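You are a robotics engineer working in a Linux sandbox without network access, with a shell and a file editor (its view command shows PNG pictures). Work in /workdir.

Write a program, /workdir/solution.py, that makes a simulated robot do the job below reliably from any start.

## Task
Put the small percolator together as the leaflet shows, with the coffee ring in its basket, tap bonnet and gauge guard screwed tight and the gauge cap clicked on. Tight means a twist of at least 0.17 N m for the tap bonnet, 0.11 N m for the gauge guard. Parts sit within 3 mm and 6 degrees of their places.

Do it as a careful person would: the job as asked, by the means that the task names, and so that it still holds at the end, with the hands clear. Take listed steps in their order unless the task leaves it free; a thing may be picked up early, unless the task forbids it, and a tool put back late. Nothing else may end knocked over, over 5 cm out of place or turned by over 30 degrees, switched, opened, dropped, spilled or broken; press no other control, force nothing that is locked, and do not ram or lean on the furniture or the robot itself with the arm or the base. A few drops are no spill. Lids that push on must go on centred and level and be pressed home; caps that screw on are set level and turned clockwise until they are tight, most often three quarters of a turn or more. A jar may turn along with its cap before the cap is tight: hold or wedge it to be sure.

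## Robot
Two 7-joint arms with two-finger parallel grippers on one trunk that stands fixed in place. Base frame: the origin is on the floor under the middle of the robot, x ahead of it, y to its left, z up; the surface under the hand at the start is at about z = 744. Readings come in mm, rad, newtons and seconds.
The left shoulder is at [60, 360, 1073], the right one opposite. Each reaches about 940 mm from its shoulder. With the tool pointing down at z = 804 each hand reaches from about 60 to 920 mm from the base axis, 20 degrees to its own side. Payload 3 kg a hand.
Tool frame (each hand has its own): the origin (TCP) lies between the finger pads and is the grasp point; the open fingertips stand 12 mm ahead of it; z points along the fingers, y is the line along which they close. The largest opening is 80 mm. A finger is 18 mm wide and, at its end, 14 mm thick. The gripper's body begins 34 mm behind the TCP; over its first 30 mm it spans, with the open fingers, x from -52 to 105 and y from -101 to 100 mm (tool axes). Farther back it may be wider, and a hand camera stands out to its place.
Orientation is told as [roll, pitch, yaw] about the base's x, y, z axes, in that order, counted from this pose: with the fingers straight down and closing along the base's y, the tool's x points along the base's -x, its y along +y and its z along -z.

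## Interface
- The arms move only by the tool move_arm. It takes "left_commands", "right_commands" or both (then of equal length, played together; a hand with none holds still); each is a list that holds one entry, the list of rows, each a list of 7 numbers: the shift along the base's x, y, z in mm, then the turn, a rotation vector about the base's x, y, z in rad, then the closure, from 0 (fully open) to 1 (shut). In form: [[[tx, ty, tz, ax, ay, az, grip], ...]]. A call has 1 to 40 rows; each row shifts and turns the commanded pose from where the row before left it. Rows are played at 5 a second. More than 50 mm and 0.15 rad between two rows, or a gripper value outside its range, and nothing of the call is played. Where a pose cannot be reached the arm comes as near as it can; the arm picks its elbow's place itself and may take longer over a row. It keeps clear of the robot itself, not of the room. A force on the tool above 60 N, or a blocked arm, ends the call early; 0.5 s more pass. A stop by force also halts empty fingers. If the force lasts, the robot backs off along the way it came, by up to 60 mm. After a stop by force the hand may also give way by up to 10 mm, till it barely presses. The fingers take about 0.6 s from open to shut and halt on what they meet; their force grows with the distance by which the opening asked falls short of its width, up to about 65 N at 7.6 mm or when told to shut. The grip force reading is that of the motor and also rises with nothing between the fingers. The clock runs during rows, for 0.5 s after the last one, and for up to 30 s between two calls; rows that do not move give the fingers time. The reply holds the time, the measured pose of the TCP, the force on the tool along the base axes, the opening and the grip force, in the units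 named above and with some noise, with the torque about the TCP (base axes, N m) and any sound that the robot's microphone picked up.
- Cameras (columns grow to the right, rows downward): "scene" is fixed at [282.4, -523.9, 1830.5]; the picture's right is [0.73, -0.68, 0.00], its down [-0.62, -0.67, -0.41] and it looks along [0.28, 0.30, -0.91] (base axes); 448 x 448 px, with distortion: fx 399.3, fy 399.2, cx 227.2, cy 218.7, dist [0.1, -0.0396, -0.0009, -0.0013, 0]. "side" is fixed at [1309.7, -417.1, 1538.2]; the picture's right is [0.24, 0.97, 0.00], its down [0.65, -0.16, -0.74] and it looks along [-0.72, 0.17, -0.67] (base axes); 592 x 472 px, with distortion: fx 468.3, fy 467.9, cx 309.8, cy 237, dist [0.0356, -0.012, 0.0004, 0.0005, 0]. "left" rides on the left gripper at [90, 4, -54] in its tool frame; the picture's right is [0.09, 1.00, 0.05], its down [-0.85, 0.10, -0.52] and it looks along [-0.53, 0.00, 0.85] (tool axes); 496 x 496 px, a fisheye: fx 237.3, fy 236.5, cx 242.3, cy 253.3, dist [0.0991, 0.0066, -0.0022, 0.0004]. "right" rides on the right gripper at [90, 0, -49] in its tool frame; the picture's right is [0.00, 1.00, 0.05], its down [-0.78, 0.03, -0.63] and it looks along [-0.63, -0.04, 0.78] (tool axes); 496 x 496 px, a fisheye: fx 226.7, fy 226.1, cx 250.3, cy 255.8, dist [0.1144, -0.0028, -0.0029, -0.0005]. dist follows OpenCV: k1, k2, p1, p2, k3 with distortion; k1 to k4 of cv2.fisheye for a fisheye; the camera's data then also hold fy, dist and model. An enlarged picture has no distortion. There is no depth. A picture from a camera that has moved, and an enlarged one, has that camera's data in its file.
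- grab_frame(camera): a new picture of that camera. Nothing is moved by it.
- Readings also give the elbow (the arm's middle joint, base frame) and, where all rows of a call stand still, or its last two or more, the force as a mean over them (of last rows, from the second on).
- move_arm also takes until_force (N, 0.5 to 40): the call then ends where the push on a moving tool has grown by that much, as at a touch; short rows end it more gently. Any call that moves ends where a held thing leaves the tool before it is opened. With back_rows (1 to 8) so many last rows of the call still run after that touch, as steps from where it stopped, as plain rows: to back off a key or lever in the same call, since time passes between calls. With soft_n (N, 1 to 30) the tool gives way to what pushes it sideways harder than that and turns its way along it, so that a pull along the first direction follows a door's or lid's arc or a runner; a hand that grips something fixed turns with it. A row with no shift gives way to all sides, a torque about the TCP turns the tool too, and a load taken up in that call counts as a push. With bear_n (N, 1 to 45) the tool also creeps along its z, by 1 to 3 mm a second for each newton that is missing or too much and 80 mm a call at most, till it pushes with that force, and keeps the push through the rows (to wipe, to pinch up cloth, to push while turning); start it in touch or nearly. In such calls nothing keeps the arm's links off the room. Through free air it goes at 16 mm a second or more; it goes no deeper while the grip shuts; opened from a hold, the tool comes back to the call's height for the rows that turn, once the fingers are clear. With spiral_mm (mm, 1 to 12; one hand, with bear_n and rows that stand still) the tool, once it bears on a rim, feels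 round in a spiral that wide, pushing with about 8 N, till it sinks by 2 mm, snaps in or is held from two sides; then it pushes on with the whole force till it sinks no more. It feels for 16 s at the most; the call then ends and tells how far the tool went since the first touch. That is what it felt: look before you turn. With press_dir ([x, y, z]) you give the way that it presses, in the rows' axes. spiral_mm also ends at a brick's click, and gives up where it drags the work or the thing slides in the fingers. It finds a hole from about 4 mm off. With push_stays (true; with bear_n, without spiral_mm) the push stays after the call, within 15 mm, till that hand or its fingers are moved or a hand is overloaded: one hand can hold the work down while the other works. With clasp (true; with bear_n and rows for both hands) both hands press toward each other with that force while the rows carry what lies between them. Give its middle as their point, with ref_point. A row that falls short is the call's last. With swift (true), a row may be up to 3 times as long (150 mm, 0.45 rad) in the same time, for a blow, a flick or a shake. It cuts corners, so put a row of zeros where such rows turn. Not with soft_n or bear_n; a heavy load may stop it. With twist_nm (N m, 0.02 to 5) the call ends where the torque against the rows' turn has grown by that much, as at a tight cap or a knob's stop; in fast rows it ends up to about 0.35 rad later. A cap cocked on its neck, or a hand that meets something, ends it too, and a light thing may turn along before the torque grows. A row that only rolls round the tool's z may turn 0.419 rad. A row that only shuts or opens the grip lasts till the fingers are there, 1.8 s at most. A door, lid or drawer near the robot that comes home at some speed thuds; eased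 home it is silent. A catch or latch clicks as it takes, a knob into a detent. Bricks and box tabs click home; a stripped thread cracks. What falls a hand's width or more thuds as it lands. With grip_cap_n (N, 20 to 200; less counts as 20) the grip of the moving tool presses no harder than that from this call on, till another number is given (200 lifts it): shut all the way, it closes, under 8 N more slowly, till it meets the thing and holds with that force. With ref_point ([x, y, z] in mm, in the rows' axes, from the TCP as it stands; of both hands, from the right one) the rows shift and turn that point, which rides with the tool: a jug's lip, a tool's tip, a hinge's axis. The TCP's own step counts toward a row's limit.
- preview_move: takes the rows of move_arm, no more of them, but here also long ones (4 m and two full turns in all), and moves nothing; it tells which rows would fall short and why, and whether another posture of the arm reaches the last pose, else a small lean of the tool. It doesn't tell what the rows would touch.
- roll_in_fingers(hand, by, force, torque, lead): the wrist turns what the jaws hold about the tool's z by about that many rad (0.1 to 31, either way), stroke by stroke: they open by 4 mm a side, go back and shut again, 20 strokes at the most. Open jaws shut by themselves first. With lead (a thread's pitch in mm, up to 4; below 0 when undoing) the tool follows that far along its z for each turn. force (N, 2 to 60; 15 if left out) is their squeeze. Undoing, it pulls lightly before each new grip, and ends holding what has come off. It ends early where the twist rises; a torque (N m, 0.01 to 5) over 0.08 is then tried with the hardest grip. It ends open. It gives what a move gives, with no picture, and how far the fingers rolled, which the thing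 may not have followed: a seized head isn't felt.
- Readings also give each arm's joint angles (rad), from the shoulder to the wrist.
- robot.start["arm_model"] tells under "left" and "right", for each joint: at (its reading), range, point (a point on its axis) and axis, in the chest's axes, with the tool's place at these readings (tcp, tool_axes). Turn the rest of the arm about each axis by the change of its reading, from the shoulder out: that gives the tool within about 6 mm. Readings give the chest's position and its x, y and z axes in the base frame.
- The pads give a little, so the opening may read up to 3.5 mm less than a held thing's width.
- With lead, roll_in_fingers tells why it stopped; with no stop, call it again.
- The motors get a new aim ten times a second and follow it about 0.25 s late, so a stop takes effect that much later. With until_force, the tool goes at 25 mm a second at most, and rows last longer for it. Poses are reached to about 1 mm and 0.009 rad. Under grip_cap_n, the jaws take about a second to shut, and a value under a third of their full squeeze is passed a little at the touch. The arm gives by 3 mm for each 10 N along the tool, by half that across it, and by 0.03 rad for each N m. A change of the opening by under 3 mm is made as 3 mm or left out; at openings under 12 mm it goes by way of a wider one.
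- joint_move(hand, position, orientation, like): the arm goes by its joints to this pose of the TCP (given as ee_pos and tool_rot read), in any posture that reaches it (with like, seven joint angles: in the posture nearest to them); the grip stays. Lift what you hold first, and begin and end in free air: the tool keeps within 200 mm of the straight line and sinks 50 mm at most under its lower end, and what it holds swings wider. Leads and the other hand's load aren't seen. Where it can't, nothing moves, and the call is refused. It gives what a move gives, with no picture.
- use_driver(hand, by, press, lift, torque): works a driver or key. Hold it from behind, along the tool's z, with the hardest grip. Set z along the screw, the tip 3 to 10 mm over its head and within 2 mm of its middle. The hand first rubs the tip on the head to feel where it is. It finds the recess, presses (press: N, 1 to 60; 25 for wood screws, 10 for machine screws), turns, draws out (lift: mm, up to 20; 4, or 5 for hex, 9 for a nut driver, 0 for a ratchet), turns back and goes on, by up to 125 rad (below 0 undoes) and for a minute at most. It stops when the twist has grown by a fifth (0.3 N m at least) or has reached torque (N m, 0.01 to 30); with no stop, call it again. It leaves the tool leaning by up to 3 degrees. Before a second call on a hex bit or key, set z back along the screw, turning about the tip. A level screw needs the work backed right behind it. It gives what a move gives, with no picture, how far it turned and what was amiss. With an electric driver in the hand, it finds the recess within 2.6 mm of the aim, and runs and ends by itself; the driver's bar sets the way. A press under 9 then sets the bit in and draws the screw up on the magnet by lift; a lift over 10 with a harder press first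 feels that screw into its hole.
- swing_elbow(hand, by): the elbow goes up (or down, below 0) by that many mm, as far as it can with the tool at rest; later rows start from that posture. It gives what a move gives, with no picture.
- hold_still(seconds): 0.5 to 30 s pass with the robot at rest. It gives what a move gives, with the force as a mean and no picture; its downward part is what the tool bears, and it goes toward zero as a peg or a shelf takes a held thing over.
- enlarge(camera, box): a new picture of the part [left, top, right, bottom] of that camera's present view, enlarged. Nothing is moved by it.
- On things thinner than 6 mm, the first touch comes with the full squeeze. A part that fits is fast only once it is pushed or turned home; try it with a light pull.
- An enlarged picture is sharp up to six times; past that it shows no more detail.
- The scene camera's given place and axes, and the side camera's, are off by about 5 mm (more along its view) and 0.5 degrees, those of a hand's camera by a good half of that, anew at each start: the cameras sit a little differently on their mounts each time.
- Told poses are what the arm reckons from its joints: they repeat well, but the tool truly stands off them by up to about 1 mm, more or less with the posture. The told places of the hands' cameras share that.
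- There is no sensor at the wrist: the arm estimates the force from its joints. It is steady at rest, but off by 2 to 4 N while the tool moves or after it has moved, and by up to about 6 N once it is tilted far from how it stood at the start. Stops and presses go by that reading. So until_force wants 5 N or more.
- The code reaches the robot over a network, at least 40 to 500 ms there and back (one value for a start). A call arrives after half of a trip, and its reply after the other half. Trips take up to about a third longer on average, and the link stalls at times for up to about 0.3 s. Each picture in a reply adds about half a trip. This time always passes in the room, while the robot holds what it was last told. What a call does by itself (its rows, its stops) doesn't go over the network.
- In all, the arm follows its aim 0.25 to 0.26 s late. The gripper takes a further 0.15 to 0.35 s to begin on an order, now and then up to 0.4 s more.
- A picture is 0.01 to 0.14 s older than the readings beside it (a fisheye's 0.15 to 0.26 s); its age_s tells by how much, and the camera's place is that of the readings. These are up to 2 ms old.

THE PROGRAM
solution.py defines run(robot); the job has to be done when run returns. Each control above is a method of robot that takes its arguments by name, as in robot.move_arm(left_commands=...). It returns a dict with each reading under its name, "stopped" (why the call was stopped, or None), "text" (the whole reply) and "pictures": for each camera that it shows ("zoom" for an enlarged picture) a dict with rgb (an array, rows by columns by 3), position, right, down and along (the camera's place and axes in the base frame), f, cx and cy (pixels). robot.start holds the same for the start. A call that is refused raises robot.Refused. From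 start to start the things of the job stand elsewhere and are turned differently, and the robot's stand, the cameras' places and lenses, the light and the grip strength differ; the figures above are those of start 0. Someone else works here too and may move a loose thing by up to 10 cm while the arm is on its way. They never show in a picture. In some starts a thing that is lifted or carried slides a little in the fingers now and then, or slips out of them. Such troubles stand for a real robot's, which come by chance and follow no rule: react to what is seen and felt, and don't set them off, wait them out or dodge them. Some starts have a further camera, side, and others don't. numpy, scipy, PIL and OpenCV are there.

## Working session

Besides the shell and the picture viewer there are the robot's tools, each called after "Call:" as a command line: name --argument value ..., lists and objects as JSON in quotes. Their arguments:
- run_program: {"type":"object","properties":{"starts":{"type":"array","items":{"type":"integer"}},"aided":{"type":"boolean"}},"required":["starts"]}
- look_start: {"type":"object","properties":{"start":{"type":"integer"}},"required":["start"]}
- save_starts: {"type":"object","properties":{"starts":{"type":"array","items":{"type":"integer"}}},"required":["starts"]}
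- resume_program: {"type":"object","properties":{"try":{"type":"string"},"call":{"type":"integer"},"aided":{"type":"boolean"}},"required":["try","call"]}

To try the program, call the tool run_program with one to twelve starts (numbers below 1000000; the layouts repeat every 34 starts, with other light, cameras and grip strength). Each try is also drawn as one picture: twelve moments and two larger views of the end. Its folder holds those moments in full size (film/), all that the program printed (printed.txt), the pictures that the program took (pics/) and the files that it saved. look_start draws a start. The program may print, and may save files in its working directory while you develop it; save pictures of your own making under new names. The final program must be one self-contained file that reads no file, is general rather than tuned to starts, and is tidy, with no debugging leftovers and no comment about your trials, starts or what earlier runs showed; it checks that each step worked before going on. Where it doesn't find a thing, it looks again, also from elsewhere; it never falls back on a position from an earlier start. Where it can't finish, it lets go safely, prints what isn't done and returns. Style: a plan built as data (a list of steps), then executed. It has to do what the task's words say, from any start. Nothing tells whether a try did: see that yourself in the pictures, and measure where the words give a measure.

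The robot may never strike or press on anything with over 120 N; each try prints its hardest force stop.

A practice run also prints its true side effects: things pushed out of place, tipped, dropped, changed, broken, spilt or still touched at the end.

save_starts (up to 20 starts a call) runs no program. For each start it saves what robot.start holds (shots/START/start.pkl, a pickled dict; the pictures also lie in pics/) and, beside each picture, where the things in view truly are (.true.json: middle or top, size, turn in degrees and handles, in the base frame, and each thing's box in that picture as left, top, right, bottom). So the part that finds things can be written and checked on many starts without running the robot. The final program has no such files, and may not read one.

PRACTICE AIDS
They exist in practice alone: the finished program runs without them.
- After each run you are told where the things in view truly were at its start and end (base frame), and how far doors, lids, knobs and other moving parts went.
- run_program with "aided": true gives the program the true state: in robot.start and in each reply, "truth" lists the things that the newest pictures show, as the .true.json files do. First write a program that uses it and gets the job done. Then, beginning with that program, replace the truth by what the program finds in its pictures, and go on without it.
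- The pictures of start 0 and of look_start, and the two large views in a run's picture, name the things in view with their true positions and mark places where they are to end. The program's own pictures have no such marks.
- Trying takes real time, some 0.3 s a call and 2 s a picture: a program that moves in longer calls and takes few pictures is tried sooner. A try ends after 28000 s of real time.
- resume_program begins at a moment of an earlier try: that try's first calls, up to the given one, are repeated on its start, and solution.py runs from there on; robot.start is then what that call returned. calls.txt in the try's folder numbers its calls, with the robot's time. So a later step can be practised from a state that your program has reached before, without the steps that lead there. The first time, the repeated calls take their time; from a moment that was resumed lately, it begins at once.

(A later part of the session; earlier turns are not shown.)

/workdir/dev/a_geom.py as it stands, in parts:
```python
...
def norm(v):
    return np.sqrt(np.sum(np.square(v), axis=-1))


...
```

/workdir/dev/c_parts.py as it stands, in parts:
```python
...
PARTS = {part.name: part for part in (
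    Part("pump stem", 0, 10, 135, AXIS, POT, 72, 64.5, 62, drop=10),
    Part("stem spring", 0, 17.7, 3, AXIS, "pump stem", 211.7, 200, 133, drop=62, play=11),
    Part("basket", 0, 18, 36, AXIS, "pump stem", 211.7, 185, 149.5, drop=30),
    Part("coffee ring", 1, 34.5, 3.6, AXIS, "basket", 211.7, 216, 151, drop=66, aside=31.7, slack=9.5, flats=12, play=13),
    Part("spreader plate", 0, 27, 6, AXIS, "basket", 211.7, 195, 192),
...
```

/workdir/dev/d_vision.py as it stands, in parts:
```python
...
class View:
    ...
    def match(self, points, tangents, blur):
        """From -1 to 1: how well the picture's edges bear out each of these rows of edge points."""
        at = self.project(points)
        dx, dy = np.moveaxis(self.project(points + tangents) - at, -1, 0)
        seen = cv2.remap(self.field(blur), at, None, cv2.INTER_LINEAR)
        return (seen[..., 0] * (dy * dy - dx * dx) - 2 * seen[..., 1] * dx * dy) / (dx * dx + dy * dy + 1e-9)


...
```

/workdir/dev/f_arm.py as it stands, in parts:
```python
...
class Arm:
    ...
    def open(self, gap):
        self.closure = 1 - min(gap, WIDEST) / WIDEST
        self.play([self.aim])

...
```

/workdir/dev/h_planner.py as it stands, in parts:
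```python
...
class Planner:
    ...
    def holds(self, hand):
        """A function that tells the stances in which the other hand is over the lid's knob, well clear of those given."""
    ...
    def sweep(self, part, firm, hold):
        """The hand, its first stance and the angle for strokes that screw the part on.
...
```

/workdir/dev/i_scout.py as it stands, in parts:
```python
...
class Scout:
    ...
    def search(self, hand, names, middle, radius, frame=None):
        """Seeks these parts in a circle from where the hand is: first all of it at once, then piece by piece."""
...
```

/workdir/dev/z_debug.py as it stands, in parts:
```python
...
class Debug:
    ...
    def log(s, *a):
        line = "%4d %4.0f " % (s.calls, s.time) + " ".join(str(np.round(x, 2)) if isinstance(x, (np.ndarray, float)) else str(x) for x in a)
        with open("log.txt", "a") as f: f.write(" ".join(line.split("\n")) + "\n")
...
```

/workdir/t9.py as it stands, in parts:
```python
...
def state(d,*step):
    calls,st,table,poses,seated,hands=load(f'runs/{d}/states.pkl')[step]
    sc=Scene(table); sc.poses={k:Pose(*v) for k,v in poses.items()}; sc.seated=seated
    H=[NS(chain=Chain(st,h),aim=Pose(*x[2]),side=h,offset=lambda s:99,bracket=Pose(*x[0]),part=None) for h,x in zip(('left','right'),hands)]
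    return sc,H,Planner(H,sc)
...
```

```bash
cd /workdir && cat dev/i_scout.py; cat dev/g_scene.py
```

```text
# ---------------------------------------------------------------- getting about and looking

ROSETTE = [AXIS, *level(np.arange(6) * pi / 3)]


class Scout:
    """Moves the hands about and keeps the scene up to date."""

    def __init__(self, robot):
        self.robot, self.scene, self.hunches = robot, Scene(TABLE), {name: [] for name in PARTS}
        self.hands = [Hand(robot, side) for side in ("left", "right")]
        self.planner = Planner(self.hands, self.scene)

    def other(self, hand):
        return self.hands[hand is self.hands[0]]

    def berth(self, hand):
        """Where a hand waits out of the way."""
        bearing = 0.85 * np.sign(hand.chain.shoulder[1])
        return Stance(vec(*(hand.chain.shoulder + 400 * level(bearing))[:2], self.scene.table + HIGH), bearing)

    def way(self, hand, start, goal):
        load = load_of(hand.part, hand.held) if hand.part else finger_points(hand.gap, hand.gap)
        return route(hand.chain, self.scene.relief(), start, goal, load)

    def travel(self, hand, goal):
        way = [goal] if hand.offset(goal) < 10 else self.way(hand, hand.stance, goal)
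        if not way:
            via = replace(self.berth(hand), yaw=0.0).shifted(vec(150, -hand.chain.shoulder[1], 0))
            legs = self.way(hand, hand.stance, via), self.way(hand, via, goal)
            if not all(legs):
                raise Trouble(f"the {hand.side} hand has no free way")
            way = legs[0] + legs[1]
        if min((stance.p[1] - self.other(hand).aim.p[1]) * np.sign(hand.chain.shoulder[1]) for stance in way) < 430:
            self.park(self.other(hand))
        D.log("  travel", hand.side, goal.p, np.degrees(goal.angles).round())  #D
        hand.follow(way)

    def park(self, hand):
        if hand.offset(self.berth(hand)) > 30:
            way = self.way(hand, hand.stance, self.berth(hand))
            if not way:
                raise Trouble(f"the {hand.side} hand has no free way")
            hand.follow(way)

    def unwind(self):
        """Takes an arm that has wound itself up back to its usual posture, high over the work."""
        for hand in self.hands:
            if hand.wound:
                berth = self.berth(hand).shifted(80 * UP)
                with suppress(Trouble):
                    self.park(hand)
                with suppress(Trouble):
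                    self.park(self.other(hand))
                    if hand.climb(berth.p[2]) < 40:
                        hand.repose(berth)

    def visit(self, point, height, tried):
        """Takes a hand to where it sees the point from a new side."""
        self.unwind()
        hand, stance = self.planner.lookout(vec(*point[:2], self.scene.table), height, tried)
        self.travel(hand, stance)
        tried.append(hand.pose.out(hand.bracket.p))
        return hand

    def survey(self):
        """Finds the pot, the trays, the leaflet and all parts."""
        scene, tried = self.scene, []
        for hand in self.hands:
            calibrated = hand.calibrate()
            if hand.aim.p[2] < TABLE + HIGH or not calibrated:
                hand.shift(max(TABLE + HIGH - hand.aim.p[2], 30) * UP)
            calibrated or hand.calibrate()
        views = [hand.frame() for hand in self.hands]
        views += [View(picture) for name, picture in self.robot.start["pictures"].items() if name in ("scene", "side")]
        for point in ((600, 200), (600, -400), (750, -100), None):
            if scene.sketch(views):
                break
            if not point:
                raise Trouble("the pot, the trays and the leaflet were not all found")
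            views.append(self.visit(point, HIGH, tried).frame())
        D.scene(scene)  #D
        pot = [hand.zoom(scene.cloud(POT), 20) for hand in self.hands]
        scene.level(pot, [scene.poses[POT]])
        for index, tray in enumerate(TRAYS):
            hand = self.visit(scene.poses[tray].p, HIGH, [])
            pot.append(hand.zoom(scene.cloud(POT)))
            sure = scene.level(pot, [scene.poses[POT]])
            frame = hand.frame()
            for name in (tray, "leaflet"):
                scene.refine(name, [frame], 10)
            self.search(hand, [name for name in PARTS if PARTS[name].tray == index], scene.poses[tray].p, 300, frame)
            tried.append(frame.eye)
        if not sure:
            self.find_pot(pot, 20)
        for name in PARTS:
            if name not in scene.poses and not self.find(name, scene.poses[TRAYS[PARTS[name].tray]].p, 300, tried):
                raise Trouble(f"the {name} was not found")
        scene.turn_trays()
        D.scene(scene)  #D

    def find_pot(self, views, radius):
        """Seeks the pot within this radius from one side after another, till its place and its turn are sure."""
        scene, last, tried = self.scene, self.scene.poses[POT], [view.eye for view in views]
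        for _ in range(4):
            views = views[-1:] + [self.visit(last.p, HIGH + 30, tried).zoom(last.out(SHAPES[POT].cloud), radius)]
            places = last.p + lattice(*[span(-radius, radius, 8)] * 2, [0])
            if scene.level(views, scan(POT_BODY, places, [ORIGIN], views, 7, 2)) and len(views) > 1:
                return
        raise DeadEnd("the pot with its tap and gauge was not found")

    def examine(self, hand, name, pose, reach=4):
        """Fits a part in an enlarged view; one that has fallen may stand askew on something low.

        A match counts for less where straight rims or the table's edge might feign it."""
        scene, view = self.scene, hand.zoom(pose.out(SHAPES[name].cloud), reach + 6)
        fit = scene.fit(name, pose, [view], reach, spin=True)
        if name in scene.last and 0.15 < fit.match < SEEN and not fallen(pose):
            askew = Fitting(SHAPES[name], fit.pose, [view], (4, 4, 4, 0.1, 0.1, 0.1), scene.things(name)).solve(6)
            fit = askew if askew.match > max(SEEN, fit.match + 0.15) else fit
        D.fit("examine", name, fit, pose)  #D
        return replace(fit, match=min(fit.match, 0.25 + 1.5 * fit.cross) * (1 - scene.overhang(name, fit.pose, view)))

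    def spot(self, hand, name, areas):
        """Seeks a part in these (view, middle, radius); notes it if an enlarged view bears it out, or else as a hunch."""
        scene, best, pose = self.scene, SEEN, None
        unlikely = 0.0 if PARTS[name].tippy or name in scene.last else 0.12
        for rests, handicap in ((STANDING, 0.0), (SHAPES[name].lying, unlikely)):
            if rests and best < SURE:
                fits = [scene.fit(name, guess, [view], 5) for view, middle, radius in areas
                        for guess in scene.guesses(name, [view], middle, radius, rests, 5 if len(areas) == 1 else 2)]
                for fit in sorted(fits, key=lambda fit: -fit.likeness(0.75))[:3]:
                    if fit.likeness(0.75) > 0.15 and fit.sight > 0.4 and best < SURE:
                        fit = self.examine(hand, name, fit.pose)
                        score = fit.evidence() - handicap
                        if score > best:
                            best, pose = score, fit.pose
                        elif score > LIKELY:
                            self.hunches[name].append((score, fit.pose))
        if pose:
            scene.note(name, pose)

    def search(self, hand, names, middle, radius, frame=None):
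        """Seeks these parts in a circle from where the hand is: first all of it at once, then piece by piece."""
        middle, names = vec(*middle[:2], self.scene.table), sorted(names, key=lambda name: -SHAPES[name].size)
        pieces = [(middle + 0.7 * radius * way, 0.5 * radius) for way in ROSETTE]
        for circles in [[(middle, radius)]] + [pieces] * (radius > 200):
            names = [name for name in names if name not in self.scene.poses]
            areas = [(frame or hand.frame() if size > 200 else hand.zoom(at + circle(size, 20), 20), at, size)
                     for at, size in circles if names]
            for name in names:
                self.spot(hand, name, areas)

    def rummage(self, name, near):
        """Seeks a lost part in views from two sides at once, since it may lie askew on or in something."""
        scene, tried, views = self.scene, [], []
        middles = [vec(*near[:2], scene.table) + 190 * way for way in ROSETTE]
        for _ in range(2):
            hand = self.visit(near, HIGH + 30, tried)
            views.append([hand.zoom(middle + np.r_[circle(140, 0), circle(110, 130)]) for middle in middles])
        for middle, *pair in zip(middles, *views):
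            fit = scene.perched(name, pair, middle, 125)
            D.fit("perched", name, fit, fit.pose)  #D
            if fit.evidence() > SEEN:
                return scene.note(name, fit.pose)
            self.hunches[name] += [(fit.evidence(), fit.pose)] * int(fit.evidence() > FAINT)

    def find(self, name, near, radius, tried=()):
        """Seeks a part from one place after another, first around the given point; at last it follows its best hunches."""
        tried, scene = list(tried), self.scene
        around = sorted((scene.poses[thing].p for thing in (POT, *TRAYS)), key=lambda point: norm(point - near))
        D.log("FIND", name, near, radius)  #D
        for count, (middle, size, height) in enumerate([(near, radius, CLEAR + 50), (near, 300, HIGH), (near, radius, CLEAR + 50)]
                                                       + [(point, 350, HIGH) for point in around]):
            with suppress(OutOfReach):
                missing = [other for other in PARTS if other not in scene.poses]
                self.search(self.visit(middle, height, tried), missing, middle, size)
                if count == 2 and name in scene.last and name not in scene.poses:
                    self.rummage(name, near)
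            if name in scene.poses:
                return True
        fits, hunches, middle = [], self.hunches[name], SHAPES[name].middle
        while hunches and len(fits) < 3:
            _, pose = max(hunches, key=lambda hunch: hunch[0])
            hunches[:] = [hunch for hunch in hunches if norm(hunch[1].out(middle) - pose.out(middle)) > 15]
            with suppress(OutOfReach):
                fits.append(self.examine(self.visit(pose.out(middle), pose.p[2] - scene.table + CLEAR, []), name, pose))
        fit = best_of(fits, 0.35)
        if fit.likeness(0.35) > LIKELY:
            scene.note(name, fit.pose)
        return name in scene.poses

    def review(self, hand, point, sought):
        """Checks what stands around a point and seeks, once, what is gone; tells whether all was in its place."""
        frame, scene = hand.frame(), self.scene
        before = {name: pose for name, pose in scene.loose().items() if name not in sought}
        for tray in TRAYS:
            if norm((scene.poses[tray].p - point)[:2]) < 260:
                scene.refine(tray, [frame], 3)
        for name, pose in before.items():
            fit = scene.fit(name, pose, [frame], 3) if norm((pose.p - point)[:2]) < 260 else best_of([])
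            if fit.sight > 0.6 and (fit.likeness(0.75) < SEEN or norm(fit.pose.p - pose.p) > 4):
                D.fit("suspect", name, fit, pose)  #D
                fit = self.examine(hand, name, pose)
                if fit.match > SEEN:
                    scene.note(name, fit.pose)
                elif fit.match < FAINT and fit.sight > 0.5:
                    scene.forget(name)
                    sought.add(name)
        for name, pose in before.items():
            self.search(hand, [name], pose.p, SHOVE)
        for name, pose in before.items():
            name in scene.poses or self.find(name, pose.p, SHOVE, [frame.eye])
        return (norm(hand.pose.p - frame.tool.p) < 2
                and all(name in scene.poses and norm(scene.poses[name].p - pose.p) < 6 for name, pose in before.items()))


# ---------------------------------------------------------------- what stands where

TABLE = 740.0  # the table's rough height, till it is measured
SHOVE = 120.0  # how far someone else may have moved a part


class Scene:
    """The poses of the things as last seen, the parts that sit in the pot, and where missing ones last were."""

    def __init__(self, table):
        self.table, self.poses, self.seated, self.last = table, {}, [], {}

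    def loose(self):
        return {name: pose for name, pose in self.poses.items() if name in PARTS and name not in self.seated}

    def cloud(self, name):
        return self.poses[name].out(SHAPES[name].cloud)

    def forget(self, name):
        self.last[name] = self.poses.pop(name).p

    def things(self, *without):
        return [(SHAPES[name], pose) for name, pose in self.poses.items() if name not in without]

    def relief(self, *without):
        return Relief(self.table, [pose.out(shape.cloud) for shape, pose in self.things(*without)])

    def note(self, name, pose):
        """Parts that sit in the pot go with it."""
        for part in self.seated if name == POT else ():
            self.poses[part] = pose @ self.poses[POT].inverse() @ self.poses[part]
        self.poses[name] = pose

    def note_with_pot(self, name, pose):
        """Notes a part that is fast on the pot, and so tells where the pot stands."""
        self.note(POT, self.poses[POT].shifted((pose.p - self.seat(PARTS[name], 0).p) * (1, 1, 0)))
        self.note(name, pose)

    def seat(self, part, height):
        return self.poses[POT] @ Pose(part.seat + height * UP)

    def at_seat(self, part, pose):
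        return norm(self.seat(part, 0).into(pose.p)[:2]) < 12 and pose.p[2] > self.table + 50

    def depth(self, part, pose=None):
        """The height of a part's foot in the pot, if it is at its seat."""
        pose = pose or self.poses[part.name]
        return pose.p[2] - self.poses[POT].p[2] if self.at_seat(part, pose) else np.inf

    def wedged(self, part):
        return part.push and part.name in self.poses and self.depth(part) < part.inside

    def off_trays(self, points):
        """How far each point lies outside the nearest tray."""
        return np.min([np.full(len(points), np.inf)] + [np.abs(self.poses[name].into(points)[:, :2]).max(1) - 138
                                                        for name in TRAYS if name in self.poses], 0)

    def off_table(self, points):
        """How far each point lies beyond where the table is sure to be: under the trays, between and behind them."""
        left, right = (self.poses[name].p for name in TRAYS)
        aside, near, _ = upright((left + right) / 2, heading(left - right)).into(points).T
        return np.maximum(near - 160, np.abs(aside) - norm(left - right) / 2 - 220)

    def overhang(self, name, pose, view):
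        """The share of the ground all round a part that seems to be no table; its edge and the floor can look like one."""
        cloud, ways = pose.out(SHAPES[name].cloud) * (1, 1, 0), level(np.arange(24) * pi / 12)
        ring = cloud[(cloud @ ways.T).argmax(0)] + 9 * ways + self.table * UP
        ring = ring[view.shows(ring + 2 * UP, [*self.things(name), (SHAPES[name], pose)]) & (self.off_trays(ring) > 16)]
        if len(ring) < 3:
            return 0.0
        red, _, blue = np.log(cv2.remap(view.rgb, view.project(ring[None]), None, cv2.INTER_LINEAR)[0].T + 8.0)
        pale = red - blue < max(0.05, 0.6 * np.percentile(red - blue, 85))
        return np.sum(pale & (self.off_table(ring) > 0)) / (len(ring) + 4)

    def ground(self, middle, radius, step):
        """Points on the table and the trays' floors."""
        points = lattice(*[span(-radius, radius, step)] * 2, [0])
        points = points[norm(points) <= radius] + vec(*middle[:2], self.table)
        return points + np.multiply.outer(self.off_trays(points) < 0, TRAY_FLOOR * UP)

    def free_spots(self, part):
        """The roomiest spots on the trays and between them, at some distance from each other."""
        ends = [self.poses[name].p for name in TRAYS]
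        points = self.ground(np.mean(ends, 0), 650, 12)
        off, between = self.off_trays(points), cKDTree(along(*ends, 10)).query(points)[0] < 110
        points = points[(off < -part.shape.radius - 20) | (off > part.shape.radius + 15) & between]
        others = np.concatenate([pose.out(shape.cloud[::5]) for shape, pose in self.things(part.name)])
        others = others[others[:, 2] > self.table + TRAY_FLOOR + 3]
        tall = others[others[:, 2] > self.table + 35]
        room = np.minimum(cKDTree(others[:, :2]).query(points[:, :2])[0] - part.shape.radius,
                          cKDTree(tall[:, :2]).query(points[:, :2])[0] / 3)
        spots, least = [], 0.4 * room.max()
        while len(spots) < 8 and room.max() >= least:
            spots.append(points[room.argmax()])
            room[norm(points - spots[-1]) < 70] = -np.inf
        return np.array(spots)

    def fit(self, name, guess, views, reach, spin=False):
        """Fits a thing that rests on the table or a tray."""
        shape = SHAPES[name]
        if guess.lean > 0.3:
            doubt, turns = (reach, reach, 1.5, 0.08, 0.08, 0.15), 1
        else:
            tip, swing = 0.04 * (guess.lean > 0.06), 0.3 if shape.spins > 1 else reach / 150 * (len(shape.pieces) > 1)
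            doubt, turns = (reach, reach, 0.8 * (name not in TRAYS), tip, tip, swing), shape.spins if spin else 1
        return best_of(Fitting(shape, guess @ upright(AXIS, 2 * pi * k / turns), views, doubt, self.things(name)).solve(reach)
                       for k in range(turns))

    def refine(self, name, views, reach, least=SEEN):
        """Notes a better pose for a known thing if these views show it; tells whether they do."""
        fit = self.fit(name, self.poses[name], views, reach, spin=True)
        D.fit("refine", name, fit, self.poses[name])  #D
        if fit.match > least:
            self.note(name, fit.pose)
        return fit.match > least

    def level(self, views, near):
        """Fits the pot near one of these poses, and by the empty pot the table's height; tells if its turn is sure."""
        empty = not self.seated
        body = best_of(Fitting(POT_BODY, pose, views, (8, 8, 8 * empty, 0, 0, 0)).solve(10) for pose in near)
        turns = [upright(AXIS, yaw) for yaw in span(0, 2 * pi, 0.04)]
        turned = max((Fitting(POT_FITTINGS, guess, views, (2, 2, 2 * empty, 0, 0, 0.04)).solve(4)
                      for guess in scan(POT_FITTINGS, body.pose.p[None], turns, views, 2, 6)),
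                     key=lambda fit: (fit.match - 0.12) * fit.count)
        fit = Fitting(SHAPES[POT], turned.pose, views, (3, 3, 3 * empty, 0, 0, 0.02)).solve(3)
        D.fit("level %.2f %d" % (turned.match, turned.count), POT, fit, fit.pose, None, TAP)  #D
        if fit.match > 0.15:
            self.table = fit.pose.p[2]
            self.note(POT, fit.pose)
            for name in {*TRAYS, "leaflet"} & set(self.poses):
                self.poses[name] = self.poses[name].shifted((self.table - self.poses[name].p[2]) * UP)
        return turned.match > FAINT and turned.count > 300

    def sketch(self, views):
        """Roughly finds the pot, the trays at its sides and the leaflet behind; tells whether all are known."""
        self.level(views, scan(POT_BODY, self.ground(vec(650, -100), 520, 8), [ORIGIN], views, 7, 3))
        for name, beside, way in ((TRAYS[0], POT, (-50, 300)), (TRAYS[1], POT, (-80, -300)), ("leaflet", TRAYS[0], (260, 0))):
            if beside in self.poses:
                guesses = self.guesses(name, views, self.poses[beside].p[:2] + way, 280, STANDING, 4)
                fit = best_of((self.fit(name, guess, views, 13) for guess in guesses), 1)
                D.fit("sketch", name, fit, fit.pose)  #D
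                if fit.likeness(1) > 0.22:
                    self.note(name, fit.pose)
        return {POT, *TRAYS, "leaflet"} <= set(self.poses)

    def turn_trays(self):
        """A tray's outline is the same four ways round; the part in its first holder tells which it is."""
        for tray, part in zip(TRAYS, ("pump stem", "gauge guard")):
            holder = SHAPES[tray].pieces[-2].at.p
            self.poses[tray] = min((self.poses[tray] @ upright(AXIS, k * pi / 2) for k in range(4)),
                                   key=lambda pose: norm(pose.out(holder) - self.poses[part].p))

    def guesses(self, name, views, middle, radius, rests, count):
        """Where in this circle the thing may be, by these views."""
        shape = SHAPES[name]
        step = 0.75 * np.sqrt(shape.size)
        places = self.ground(middle, radius, step)
        if shape.size > 100:
            places[:, 2] = self.table
        poses = []
        for lean, roll in np.radians(rests):
            axes = turn(vec(0, lean, 0)) @ turn(roll * UP)
            foot = -axes @ shape.middle * (1, 1, 0) - (shape.cloud @ axes[2]).min() * UP if lean else AXIS
            yaws = np.arange(0, 2 * pi, 1.6 * step / shape.size) if lean else shape.yaws
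            poses += [upright(AXIS, yaw) @ Pose(foot, axes) for yaw in yaws]
        if shape.size < 100:
            places = places[(self.relief(name, *TRAYS).lack(places[:, None], 6, 0) < 0.5) & (self.off_table(places) < 75)]
            places = places[views[0].shows(places + poses[0].out(shape.middle), self.things(name, *TRAYS))]
        return scan(shape, places, poses, views, 0.6 * step, count)

    def perched(self, name, views, middle, radius):
        """Fits a part that has fallen into this circle; it may lie at any slant, and on or in other things."""
        shape, relief, things = SHAPES[name], self.relief(name), self.things(name)
        step, bare = 0.75 * np.sqrt(shape.size), [view.without(things) for view in views]
        places, swing, hull = self.ground(middle, radius, step), 2 * step / shape.size, shape.cloud[::ceil(len(shape.cloud) / 80)]
        rests = [Pose(AXIS, turn(lean * level(yaw))) @ Pose(-shape.middle) for lean in span(0, 1.9 if shape.lying else 0.7, swing)
                 for yaw in span(0, 2 * pi, swing / (sin(lean) + 1e-3))[1:]]
        lifts = vec(*(relief.lack(places[:, None] + rest.out(hull), 2, 0) for rest in rests))
        fits = [Fitting(shape, guess, bare, (5, 5, 8, 0.12, 0.12, 0.12), things).solve(8)
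                for guess in scan(shape, places + lifts[..., None] * UP, rests, bare, 0.6 * step, 12)]
        return Fitting(shape, max(fits, key=Fit.evidence).pose, views, (2, 2, 3, 0.05, 0.05, 0.05), things).solve(3)
```

```bash
cd /workdir && cat > t60.py <<'E'
import glob,re,collections,numpy as np
R=collections.defaultdict(list)
for f in sorted(glob.glob('runs/0[5-9]*/log.txt')):
    L=open(f).read().split('\n'); prev=None
    for i,l in enumerate(L):
        m=re.match(r'\s*(\d+)\s+\d+\s+inspect (.*) m (\S+) s (\S+)',l)
        if m:
            off=re.findall(r'-?\d+\.\d*',L[i+1].split('off')[1])
            R[m[2]].append((f[5:-8],int(m[1]),float(m[3]),float(m[4]),[float(x) for x in off],L[i+2].split('TRUE')[-1].split('yaw')[0] if 'TRUE' in L[i+2] else '', 'NOT SEATED' in ' '.join(L[i+2:i+4])))
for n,v in R.items():
    ms=np.array([x[2] for x in v]); print(n,len(v),np.percentile(ms,[0,2,5,25,50]).round(2))
    for x in v:
        if x[2]<0.42 or np.linalg.norm(x[4][:3])>2.8 and n!='coffee ring' or x[6]: print('    ',*x)
E
python3 t60.py | cut -c1-150; grep -n "^FAINT\|^SEEN\|SURE =\|LIKELY =\|FAINT," dev/d_vision.py
```

```text
pump stem 55 [0.47 0.48 0.49 0.51 0.54]
stem spring 59 [0.35 0.37 0.39 0.44 0.49]
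     054_start118 97 0.41 0.68 [0.18, 0.29, -0.37, 0.11]  [  1.23   1.16 133.  ] tilt 0  False
     054_start118 100 0.39 0.71 [-0.09, 0.34, 0.15, 0.23]  [  1.23   1.16 133.  ] tilt 0  False
     056_start121 99 0.4 0.63 [0.02, -0.13, -0.68, 0.2]  [  1.94  -0.56 133.  ] tilt 0  False
     057_start132 108 0.4 0.72 [-0.53, 0.34, -0.08, 0.25]  [  0.22   0.06 133.  ] tilt 0  False
     058_start136 211 0.38 0.69 [-0.18, 0.01, -0.53, 0.12]  [  0.49  -0.57 133.  ] tilt 0  False
     080_start3008 103 0.35 0.7 [0.09, -0.05, -0.21, 0.04]  [  1.33   0.16 133.  ] tilt 0  False
     080_start3008 106 0.37 0.6 [-0.12, 0.23, 3.97, 0.65]  [  1.33   0.16 133.  ] tilt 0  True
basket 50 [0.46 0.5  0.52 0.56 0.6 ]
coffee ring 55 [0.56 0.59 0.6  0.63 0.66]
spreader plate 47 [0.71 0.72 0.75 0.76 0.78]
lid 47 [0.58 0.61 0.62 0.66 0.68]
     059_start140 252 0.7 0.96 [0.72, 3.26, -0.35, 0.08]  [  0.5    0.89 217.5 ] tilt 0  False
seat cup 54 [0.46 0.46 0.47 0.61 0.66]
tap spring 52 [0.3  0.33 0.43 0.47 0.52]
     056_start121 551 0.3 0.35 [-0.0, -0.01, 1.14, 0.03]  [ -0.12   1.25 104.95] tilt 173  False
     056_start121 553 0.33 0.66 [-0.38, 0.8, 1.1, 0.45]  [ -0.12   1.25 104.95] tilt 173  False
bonnet 95 [0.46 0.53 0.55 0.6  0.63]
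gauge guard 97 [0.64 0.65 0.68 0.73 0.78]
sight tube 48 [0.52 0.6  0.61 0.68 0.72]
gauge cap 61 [0.15 0.41 0.79 0.88 0.9 ]
     051_start110 578 0.32 1.0 [5.22, 7.65, 9.49, 0.22]  [ -5.09  -2.63 215.  ] tilt 4  False
     051_start110 580 0.15 1.0 [5.07, 7.57, 9.3, 0.3]  [  0.51  -1.02 201.  ] tilt 1  True
     058_start137 823 0.92 1.0 [-0.65, -0.33, 4.27, 0.16]  [  0.64  -0.41 204.  ] tilt 0  False
     058_start137 825 0.93 1.0 [-0.64, -0.28, 4.28, 0.19]  [  0.64  -0.41 204.  ] tilt 0  False
     065_start153 605 0.9 1.0 [0.99, -0.13, -0.05, 0.08]  [  0.87  -0.4  199.  ] tilt 0  True
     065_start153 626 0.9 1.0 [1.14, -0.0, -0.14, 0.11]  [  0.87  -0.4  199.  ] tilt 0  True
     065_start153 647 0.91 1.0 [0.9, -0.17, -0.04, 0.08]  [  0.87  -0.4  199.  ] tilt 0  True
     065_start153 668 0.9 1.0 [0.79, -0.04, -0.15, 0.09]  [ -0.16   0.57 199.  ] tilt 0  True
     065_start153 689 0.9 1.0 [0.77, 0.09, -0.09, 0.09]  [ -0.16   0.57 199.  ] tilt 0  True
     065_start153 710 0.9 1.0 [0.42, 0.05, -0.07, 0.07]  [  1.43  -0.28 199.  ] tilt 0  True
     065_start153 731 0.91 1.0 [0.34, -0.01, -0.06, 0.07]  [  1.43  -0.28 199.  ] tilt 0  True
     065_start153 752 0.9 1.0 [0.44, 0.1, -0.1, 0.11]  [  1.43  -0.28 199.  ] tilt 0  True
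     065_start153 773 0.9 1.0 [0.44, 0.2, -0.05, 0.05]  [  1.43  -0.28 199.  ] tilt 0  True
     065_start153 794 0.9 1.0 [0.31, 0.16, -0.01, 0.09]  [  1.43  -0.28 199.  ] tilt 0  True
     069_start153 606 0.9 1.0 [0.61, 0.05, -0.12, 0.07]  [  0.87  -0.4  199.  ] tilt 0  True
     069_start153 629 0.9 1.0 [0.55, -0.04, -0.06, 0.1]  [  0.84   0.6  199.  ] tilt 0  True
4:FAINT, LIKELY, SEEN, SURE = 0.3, 0.35, 0.48, 0.6  # grades of how well a picture bears out a shape
```

```bash
cd /workdir; ls runs/079_start3008/pics | tail -4; cat runs/079_start3008/pics/$(ls runs/079_start3008/pics | grep json | tail -1) | tr -d ' \n' | cut -c1-900; echo; awk '{printf "%s:%s:%s ", $1,int($2),substr($4,1,1)}' runs/079_start3008/calls.txt | cut -d' ' -f470-674; cat rs.sh rs.py | head -60
```

```text
720_zoom.json
720_zoom.png
727_zoom.json
727_zoom.png
{"position":[436.9,-190.3,1050.1],"right":[-0.2247,0.9727,0.0581],"down":[0.8527,0.1674,0.4949],"along":[0.4716,0.1608,-0.867],"f":812.3,"cx":263.5,"cy":124.8,"age_s":0.206}

470:746:g 471:747:m 472:748:s 473:750:m 474:750:s 475:752:m 476:752:e 477:753:g 478:756:m 479:756:e 480:757:g 481:758:m 482:764:m 483:767:m 484:770:m 485:773:m 486:775:m 487:775:e 488:777:m 489:781:m 490:783:m 491:783:e 492:785:m 493:788:m 494:789:m 495:789:e 496:792:m 497:799:m 498:800:m 499:801:e 500:801:g 501:801:e 502:803:m 503:804:s 504:806:m 505:807:s 506:812:m 507:817:m 508:817:g 509:818:e 510:821:m 511:821:e 512:823:m 513:823:e 514:825:m 515:828:m 516:828:e 517:829:g 518:829:e 519:830:m 520:830:e 521:833:m 522:834:e 523:835:m 524:836:m 525:837:e 526:837:e 527:839:m 528:841:m 529:841:e 530:844:m 531:844:e 532:849:m 533:850:m 534:850:e 535:853:m 536:854:e 537:855:m 538:859:m 539:860:m 540:863:m 541:867:m 542:869:m 543:871:m 544:876:m 545:877:m 546:877:e 547:880:m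 548:881:e 549:882:m 550:886:m 551:887:m 552:890:m 553:895:m 554:897:m 555:900:m 556:904:m 557:905:m 558:906:e 559:909:m 560:909:e 561:910:m 562:914:m 563:915:m 564:918:m 565:922:m 566:924:m 567:926:m 568:932:m 569:933:m 570:934:e 571:937:m 572:937:e 573:938:m 574:942:m 575:943:m 576:946:m 577:950:m 578:952:m 579:954:m 580:959:m 581:960:m 582:960:e 583:963:m 584:964:e 585:964:m 586:968:m 587:969:m 588:970:m 589:970:e 590:970:g 591:972:m 592:974:m 593:974:e 594:974:g 595:977:m 596:977:e 597:977:g 598:981:m 599:982:m 600:982:e 601:983:g 602:984:m 603:988:m 604:989:m 605:989:e 606:989:g 607:991:m 608:994:m 609:995:m 610:996:e 611:996:g 612:997:m 613:998:e 614:998:g 615:998:e 616:1001:m 617:1003:m 618:1003:g 619:1004:e 620:1007:m 621:1007:e 622:1009:m 623:1009:e 624:1011:m 625:1014:m 626:1014:e 627:1014:g 628:1014:e 629:1015:m 630:1016:e 631:1025:m 632:1026:m 633:1027:m 634:1027:e 635:1028:m 636:1029:m 637:1030:e 638:1030:e 639:1032:m 640:1035:m 641:1036:g 642:1037:m 643:1037:g 644:1037:e 645:1040:m 646:1040:g 647:1042:m 648:1042:g 649:1042:e 650:1046:m 651:1046:e 652:1049:m 653:1049:e 654:1050:m 655:1054:m 656:1054:e 657:1055:g 658:1055:e 659:1056:m 660:1056:e 661:1061:m 662:1061:e 663:1062:m 664:1064:m 665:1064:e 666:1067:m 667:1070:m 668:1072:m 669:1074:m 670:1076:m 671:1077:m 672:1077:e 673:1079:m 674:1083:m
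# usage: rs.sh run action part count extra.py
python3 rs.py "$1" "$2" "$3" $4; [ -n "$5" ] && cat dev/$5 >> solution.py; true
# usage: rs.py run action part [count] -> builds a solution that resumes at that step
import sys,pickle,base64,os
S=pickle.load(open(f'runs/{sys.argv[1]}/states.pkl','rb')); key=[k for k in S if k[0]==sys.argv[2] and sys.argv[3] in k[-1]][0]
n=int(sys.argv[4]) if len(sys.argv)>4 else 20
open('dev/xr.py','w').write(f'''
import base64
STATE = pickle.loads(base64.b64decode({base64.b64encode(pickle.dumps(S[key]))!r}))
PLAN = PLAN[[step[:2] for step in PLAN].index({key!r}) - {os.environ.get('BACK',0)}:][:{n}]
def _init(self, robot):
    D.calls, st, table, poses, seated, hands = STATE
    for pic in st["pictures"].values(): pic["rgb"] = np.zeros((496, 496, 3), np.uint8)
    robot.start = {{**st, **hands[0][4], **hands[1][4]}}
    Scout.__init__(self, robot); self.turned = dict.fromkeys(PARTS, 0.0)
    self.scene.table, self.scene.poses, self.scene.seated = table, {{k: Pose(*v) for k, v in poses.items()}}, seated
    for h, (b, m, a, c, r) in zip(self.hands, hands): h.bracket, h.mount, h.aim, h.closure = Pose(*b), Pose(*m), Pose(*a), c
Job.__init__ = _init
''')
os.system('sh mk.sh xr.py'); print('call',S[key][0])
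```

View /workdir/runs/079_start3008/film.png

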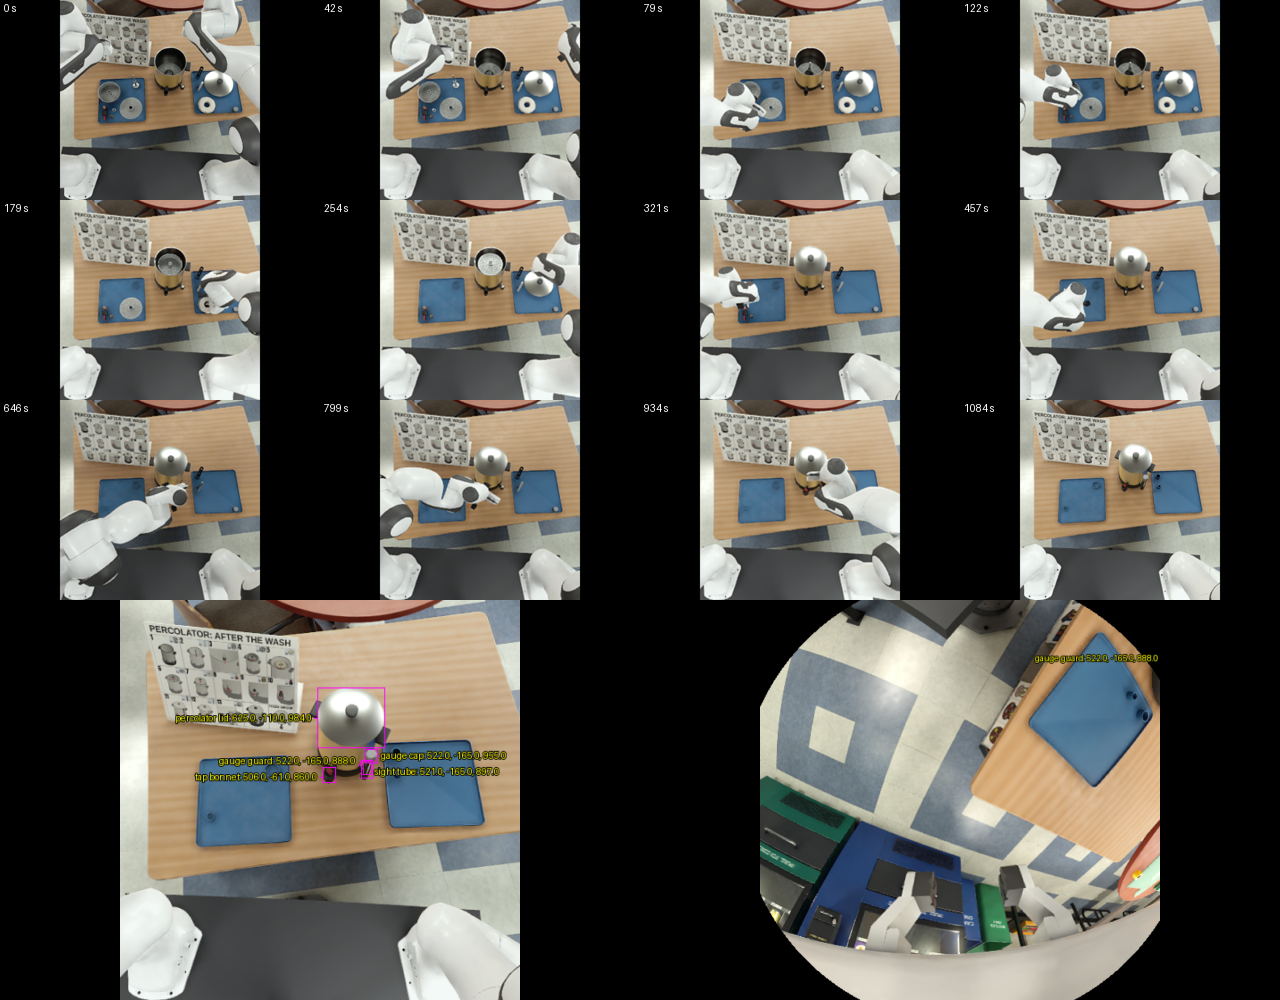

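```bash
cd /workdir && cat > t61.py <<'E'
import glob,re,sys
for f in sorted(sum((glob.glob(a+'/log.txt') for a in sys.argv[2:]),[])):
    t=open(f).read()
    if 'STEP screw '+sys.argv[1] not in t: continue
    s=t.split('STEP screw '+sys.argv[1])[1].split('STEP')[0]; o=[]
    for l in s.split('\n'):
        if 'stroke' in l:
            m=re.search(r'stroke (\d+) grip (\S+) .* twist (\S+)',l); o.append(f"{m[1]}{'' if m[2]=='20' else '*'}:{m[3].replace('0.','.')}")
        if 'HOLD' in l: o.append('H')
        if 'TROUBLE' in l: o.append('TROUBLE')
    y=re.findall(r'pot \[.*\] (\S+)',t.split('STEP screw '+sys.argv[1])[0])[-1:]+re.findall(r'pot \[.*\] (\S+)',s)[-1:]
    k=next((i for i,x in enumerate(o) if '*' in x),len(o))
    print(f[5:-8],*o[max(0,k-3):],'potyaw',*y)
E
python3 t61.py "gauge guard" "runs/05[7-9]*" "runs/06*" "runs/07*" "runs/08*"; echo; python3 t61.py bonnet "runs/065*" "runs/07*" "runs/08*"
```

```text
057_start128 80:-.09 80:.01 10:-.01 15*:-.04 15*:.03 15*:.15 7*:.21 7*:.31 7*:.43 potyaw -131.0 -130.0
057_start129 80:-.01 80:-.01 10:.0 15*:.12 15*:.35 7*:.23 potyaw -149.0 -149.0
057_start130 80:.01 80:-.03 10:-.02 15*:.09 15*:.48 potyaw -123.0 -124.0
057_start131 85:-.01 85:-.01 30:-.03 15*:.1 15*:.56 potyaw -113.0 -114.0
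057_start132 7:.0 90:.02 53:-.04 15*:.0 15*:.27 7*:.4 potyaw -105.0 -105.0
057_start133 80:-.01 80:.12 10:-.03 15*:.1 15*:.22 7*:.55 potyaw -110.0 -109.0
057_start134 80:.0 80:.18 7:.01 15*:.09 15*:.06 15*:.5 potyaw -88.0 -88.0
057_start135 85:.07 85:-.02 30:.0 15*:.12 15*:.54 potyaw -87.0 -88.0
059_start140 75:-.02 75:-.15 68:.01 15*:.11 15*:.41 7*:.19 7*:.23 potyaw -34.0 -34.0
059_start141 80:-.02 80:.0 10:-.02 15*:.0 15*:.15 7*:.17 potyaw -138.0 -144.0
059_start142 80:-.02 80:-.01 10:-.01 15*:.07 15*:.34 7*:.62 potyaw -116.0 -116.0
059_start143 85:-.01 85:-.14 30:-.03 15*:-.02 15*:.07 15*:.04 15*:.09 15*:.15 7*:.3 7*:.42 potyaw -63.0 -65.0
059_start145 80:-.1 80:-.03 10:-.01 15*:.01 15*:.1 15*:.53 potyaw -78.0 -79.0
059_start146 85:.06 85:-.08 30:.01 15*:.05 15*:.03 15*:.06 15*:.05 15*:.11 15*:.12 7*:.29 7*:.31 potyaw -99.0 -100.0
059_start147 85:.02 85:-.01 30:-.01 15*:.07 15*:.56 potyaw -123.0 -122.0
065_start148 80:-.02 80:-.04 10:.01 15*:.05 15*:.28 7*:.06 15*:.44 potyaw -46.0 -47.0
065_start149 80:-.02 80:-.06 10:-.04 15*:.05 15*:.13 7*:.61 potyaw -112.0 -113.0
065_start150 85:-.04 85:-.01 30:-.05 15*:.13 7*:.05 15*:.33 7*:.33 potyaw -37.0 -37.0
065_start151 85:.0 85:-.02 30:-.03 15*:.06 15*:.48 potyaw -74.0 -75.0
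065_start152 80:-.01 80:-.01 10:.0 15*:.05 15*:.52 potyaw -96.0 -97.0
065_start153 80:.01 80:.09 80:.07 15*:.09 15*:.13 7*:.23 7*:.28 potyaw -92.0 -92.0
065_start154 7:-.03 85:-.02 23:-.03 15*:.03 15*:.12 15*:.49 potyaw -141.0 -141.0
065_start155 80:-.01 80:-.04 80:.03 15*:.01 15*:.27 7*:.65 potyaw -106.0 -108.0
071_start2026 80:.04 80:-.01 10:-.01 15*:.06 15*:.11 15*:.28 7*:.38 potyaw -137.0 -137.0
074_start156 85:-.04 85:.02 30:-.02 15*:.04 15*:-.04 15*:.19 7*:.33 7*:.36 potyaw -142.0 -143.0
074_start157 80:.07 80:-.11 10:-.01 15*:-.07 15*:.55 potyaw -126.0 -126.0
074_start158 75:-.1 75:-.02 68:.12 15*:.12 7*:.26 7*:.3 potyaw -104.0 -103.0
074_start160 80:-.08 80:-.01 80:-.02 15*:.08 15*:.07 15*:.13 7*:.28 7*:.28 potyaw -99.0 -100.0
074_start162 80:.01 80:.01 10:-.01 15*:.1 15*:.17 7*:.39 7*:.35 potyaw -129.0 -129.0
074_start2027 85:-.03 85:-.02 30:-.02 15*:.01 15*:.49 potyaw -127.0 -128.0
077_start163 7:-.02 80:-.03 80:-.01 15*:.14 7*:.03 15*:.33 7*:.36 potyaw -146.0 -146.0
077_start164 80:-.1 80:-.01 76:-.18 15*:.06 15*:.26 7*:.42 potyaw -125.0 -124.0
077_start165 80:-.02 80:.06 10:-.02 15*:.04 15*:.07 15*:.16 7*:.31 7*:.27 potyaw -111.0 -111.0
077_start166 85:.07 85:.01 30:-.01 15*:.08 15*:.18 7*:.41 7*:.33 potyaw -99.0 -101.0
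077_start167 80:.02 80:.23 7:-.03 15*:.05 15*:.51 potyaw -110.0 -109.0
077_start168 85:.04 85:-.1 30:-.04 15*:-.02 15*:.3 7*:.4 potyaw -87.0 -85.0
080_start3009 85:.01 85:-.08 30:-.03 15*:.04 15*:.11 15*:.23 7*:.52 potyaw -93.0 -93.0

065_start148 80:-.02 10:-.02 H 15*:.11 15*:.37 7*:.38 potyaw -45.0 -46.0
065_start149 80:.02 10:.06 H 15*:.06 15*:.31 7*:.48 potyaw -113.0 -112.0
065_start150 80:-.01 10:-.04 H 15*:.09 15*:.55 potyaw -36.0 -37.0
065_start151 7:-.08 80:-.03 76:.09 15*:.03 15*:.34 7*:.43 potyaw -76.0 -74.0
065_start152 80:.0 10:-.01 H 15*:.06 15*:.11 15*:.1 15*:.14 7*:.26 7*:.35 7*:.44 potyaw -97.0 -96.0
065_start153 80:-.09 80:.06 H 15*:.08 15*:.81 potyaw -95.0 -92.0
065_start154 85:-.02 23:-.01 H 15*:.24 7*:.13 7*:.13 7*:.39 7*:.45 potyaw -143.0 -142.0
065_start155 80:-.06 10:.03 H 15*:-.03 15*:.37 7*:.18 7*:.35 potyaw -111.0 -106.0
071_start2026 80:-.01 76:.06 H 15*:.07 15*:.22 7*:.61 potyaw -141.0 -137.0
074_start156 85:.02 9:.0 H 15*:-.03 15*:.49 7*:.07 15*:.44 potyaw -142.0 -143.0
074_start157 85:.01 30:-.01 H 15*:.34 7*:.3 potyaw -128.0 -126.0
074_start158 80:.01 10:-.02 H 15*:.06 15*:.25 7*:.12 15*:.31 7*:.02 15*:.44 potyaw -107.0 -104.0
074_start160 85:.06 30:-.05 H 15*:.24 7*:.67 potyaw -103.0 -99.0
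074_start162 80:.0 10:.04 H 15*:.14 7*:.06 15*:.08 15*:.0 15*:.06 15*:-.02 15*:.11 15*:.17 7*:.2 7*:.3 7*:.23 7*:.22 7*:.42 potyaw -131.0 -129.0
074_start2027 85:-.12 30:-.03 H 15*:.14 7*:.17 7*:.37 7*:.24 7*:.25 7*:.4 potyaw -129.0 -127.0
077_start163 55:-.03 55:.07 55:-.05 15*:-.01 15*:.2 7*:.09 15*:.39 7*:.67 potyaw -147.0 -146.0
077_start164 7:.0 80:-.01 H 15*:.15 7*:.1 15*:.56 potyaw -126.0 -125.0
077_start165 75:.02 68:-.03 H 15*:.03 15*:.47 7*:.57 potyaw -111.0 -111.0
077_start166 85:.0 85:-.03 30:-.1 15*:.17 7*:.33 7*:.48 potyaw -98.0 -99.0
077_start167 70:-.03 56:-.03 H 15*:.2 7*:.21 7*:.72 potyaw -110.0 -110.0
077_start168 65:-.01 10:.0 H 15*:.1 15*:.23 7*:.28 7*:.24 7*:-.04 15*:.49 potyaw -86.0 -87.0
080_start3009 80:.06 10:-.01 H 15*:.23 7*:.62 potyaw -95.0 -94.0
```

```bash
cd /workdir; cat t9.py; cat lib.py | head -30; grep -n "def bulk" -A22 dev/e_plan.py
```

```text
from dbg import *
from types import SimpleNamespace as NS
def state(d,*step):
    calls,st,table,poses,seated,hands=load(f'runs/{d}/states.pkl')[step]
    sc=Scene(table); sc.poses={k:Pose(*v) for k,v in poses.items()}; sc.seated=seated
    H=[NS(chain=Chain(st,h),aim=Pose(*x[2]),side=h,offset=lambda s:99,bracket=Pose(*x[0]),part=None) for h,x in zip(('left','right'),hands)]
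    return sc,H,Planner(H,sc)
if __name__=='__main__':
    sc,H,PL=state('040_start22','fit','tap spring'); s=PARTS['tap spring']
    for m in PL.options(s,sc.poses[s.name],True):
        print(m.hand.side,np.degrees(m.take.angles),m.take.cost,[(round(np.degrees(p.yaw)),round(p.cost,1),round((p.pose@m.held).p[2]-sc.table-90,1)) for p in PL.puts(m.hand,s,m.held,PL.room(s))])
    m=next(PL.options(s,sc.poses[s.name],True))
    for k in range(8):
        held=m.held@Pose(RANDOM.normal(0,.4,3),turn(RANDOM.normal(0,.006,3)))
        ps=PL.puts(m.hand,s,held,PL.room(s))
        print([(round(np.degrees(p.yaw)),round(p.cost,1),round((p.pose@held).p[2]-sc.table-90,1),m.hand.chain.posture(p.p[None],p.angles[None])[1]) for p in ps])
import pickle,glob,time,sys,json,os
from mont import mont
for f in os.environ.get('PARTS','a_geom b_kin c_shapes c_things c_parts d_vision d_hand e_plan g_scene h_planner').split():
    exec(compile(open(f'dev/{f}.py').read(),f'dev/{f}.py','exec'))
class _D:
    def __getattr__(s,n): return lambda *a,**k: None
D=_D()
np.set_printoptions(suppress=True,precision=2,linewidth=200)
def load(f): return pickle.load(open(f,'rb'))
TRUE = {"pump stem": "pump stem", "stem spring": "stem spring", "basket": "coffee basket", "coffee ring": "coffee filter ring",
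        "spreader plate": "spreader plate", "lid": "percolator lid", "seat cup": "tap seat cup", "tap spring": "tap spring",
        "bonnet": "tap bonnet", "gauge guard": "gauge guard", "sight tube": "sight tube", "gauge cap": "gauge cap"}
def world_of(T):
    if isinstance(T,list): T={t['name']:t for t in T}
    W = {}
    for n, m in TRUE.items():
        if m in T:
            t = T[m]
            R = turn(rad(t["yaw"]) * UP) @ turn(vec(0, rad(t["tilt"]), 0))
            W[n] = Pose(vec(*t["centre"]) - R[:, 2] * t["size"][2] / 2, R)
    if "small percolator" in T:
        t = T["small percolator"]; a = rad(t["yaw"])
        W["percolator"] = upright((t["centre"][0] - 28.5 * sin(a), t["centre"][1] + 28.5 * cos(a), t["foot_top_z"][0]), a - pi / 2)
    for n in ("basket tray", "lid tray"):
        if n in T:
            W[n] = upright((*T[n]["centre"][:2], T[n]["foot_top_z"][0]), rad(T[n]["yaw"]+90))
    if "percolator leaflet" in T:
        t = T["percolator leaflet"]; a = rad(t["yaw"] + 90)
        W["leaflet"] = upright(vec(*t["centre"][:2], t["foot_top_z"][0]) - 96 * level(a), a)
    return W
134:def bulk(chain, stances):
135-    """The middles and radii of balls that fill an arm and its hand in each of these stances."""
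136-    p, angles = np.array([stance.p for stance in stances]), np.array([stance.angles for stance in stances])
137-    balls = chain.balls(chain.posture(p, angles)[0]) + [(p + attitude(angles) @ ball[:3], ball[3]) for ball in HAND_BALLS]
138-    return np.stack([middle for middle, _ in balls], 1), vec(*(radius for _, radius in balls))
139-
140-
141-def apart(many, some):
142-    """The room between one arm in each of many stances and the other arm in all of some."""
143-    return (norm(many[0][:, :, None, None] - some[0]) - many[1][:, None, None] - some[1]).min((1, 2, 3))
144-
145-
146-def arch(heights):
147-    """The lowest profile without dips that lies over all these heights."""
148-    n = np.arange(len(heights))
149-    i, j, k = n[:, None, None], n[None, :, None], n[None, None, :]
150-    chord = heights[i] + (heights[j] - heights[i]) * (k - i) / np.maximum(j - i, 1)
151-    return np.where((i <= k) & (k <= j), chord, -np.inf).max((0, 1))
152-
153-
154-def route(chain, relief, start, goal, load):
155-    """Stances that lead up from start, over everything and down to goal, or None."""
156-    first, last = (replace(end, yaw=chain.unwrap(end.p, end.yaw)).angles for end in (start, goal))
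```

```bash
cd /workdir && export OMP_NUM_THREADS=1 OPENBLAS_NUM_THREADS=1 && cat > t62.py <<'E'
from t9 import *
for d in sorted(glob.glob('runs/05[79]*')+glob.glob('runs/065*')+glob.glob('runs/07[47]*')):
    try: sc,H,PL=state(d[5:],'screw','gauge guard')
    except KeyError: continue
    p=PARTS['gauge guard']; t=time.time()
    h,s,a=PL.sweep(p,True,True); h0,s0,a0=PL.sweep(p,True,False)
    hs=PL.holds(h)([s,replace(s,yaw=s.yaw-a)])
    print(d[5:],h0.side,np.degrees(s0.angles).round(),round(s0.cost,1),'|',h.side,np.degrees(s.angles).round(),round(s.cost,1),len(hs),hs and (np.degrees(hs[0].angles).round(),round(hs[0].cost,1)),round(time.time()-t,1))
E
python3 t62.py
```

```text
Traceback (most recent call last):
  File "/workdir/t62.py", line 6, in <module>
    h,s,a=PL.sweep(p,True,True); h0,s0,a0=PL.sweep(p,True,False)
          ~~~~~~~~^^^^^^^^^^^^^
  File "dev/h_planner.py", line 219, in sweep
    holds = {hand: self.holds(hand) for hand in self.hands if hold}
             ^^^^^^^^^^^^^^^^^^^^^^
TypeError: unhashable type: 'types.SimpleNamespace'
```

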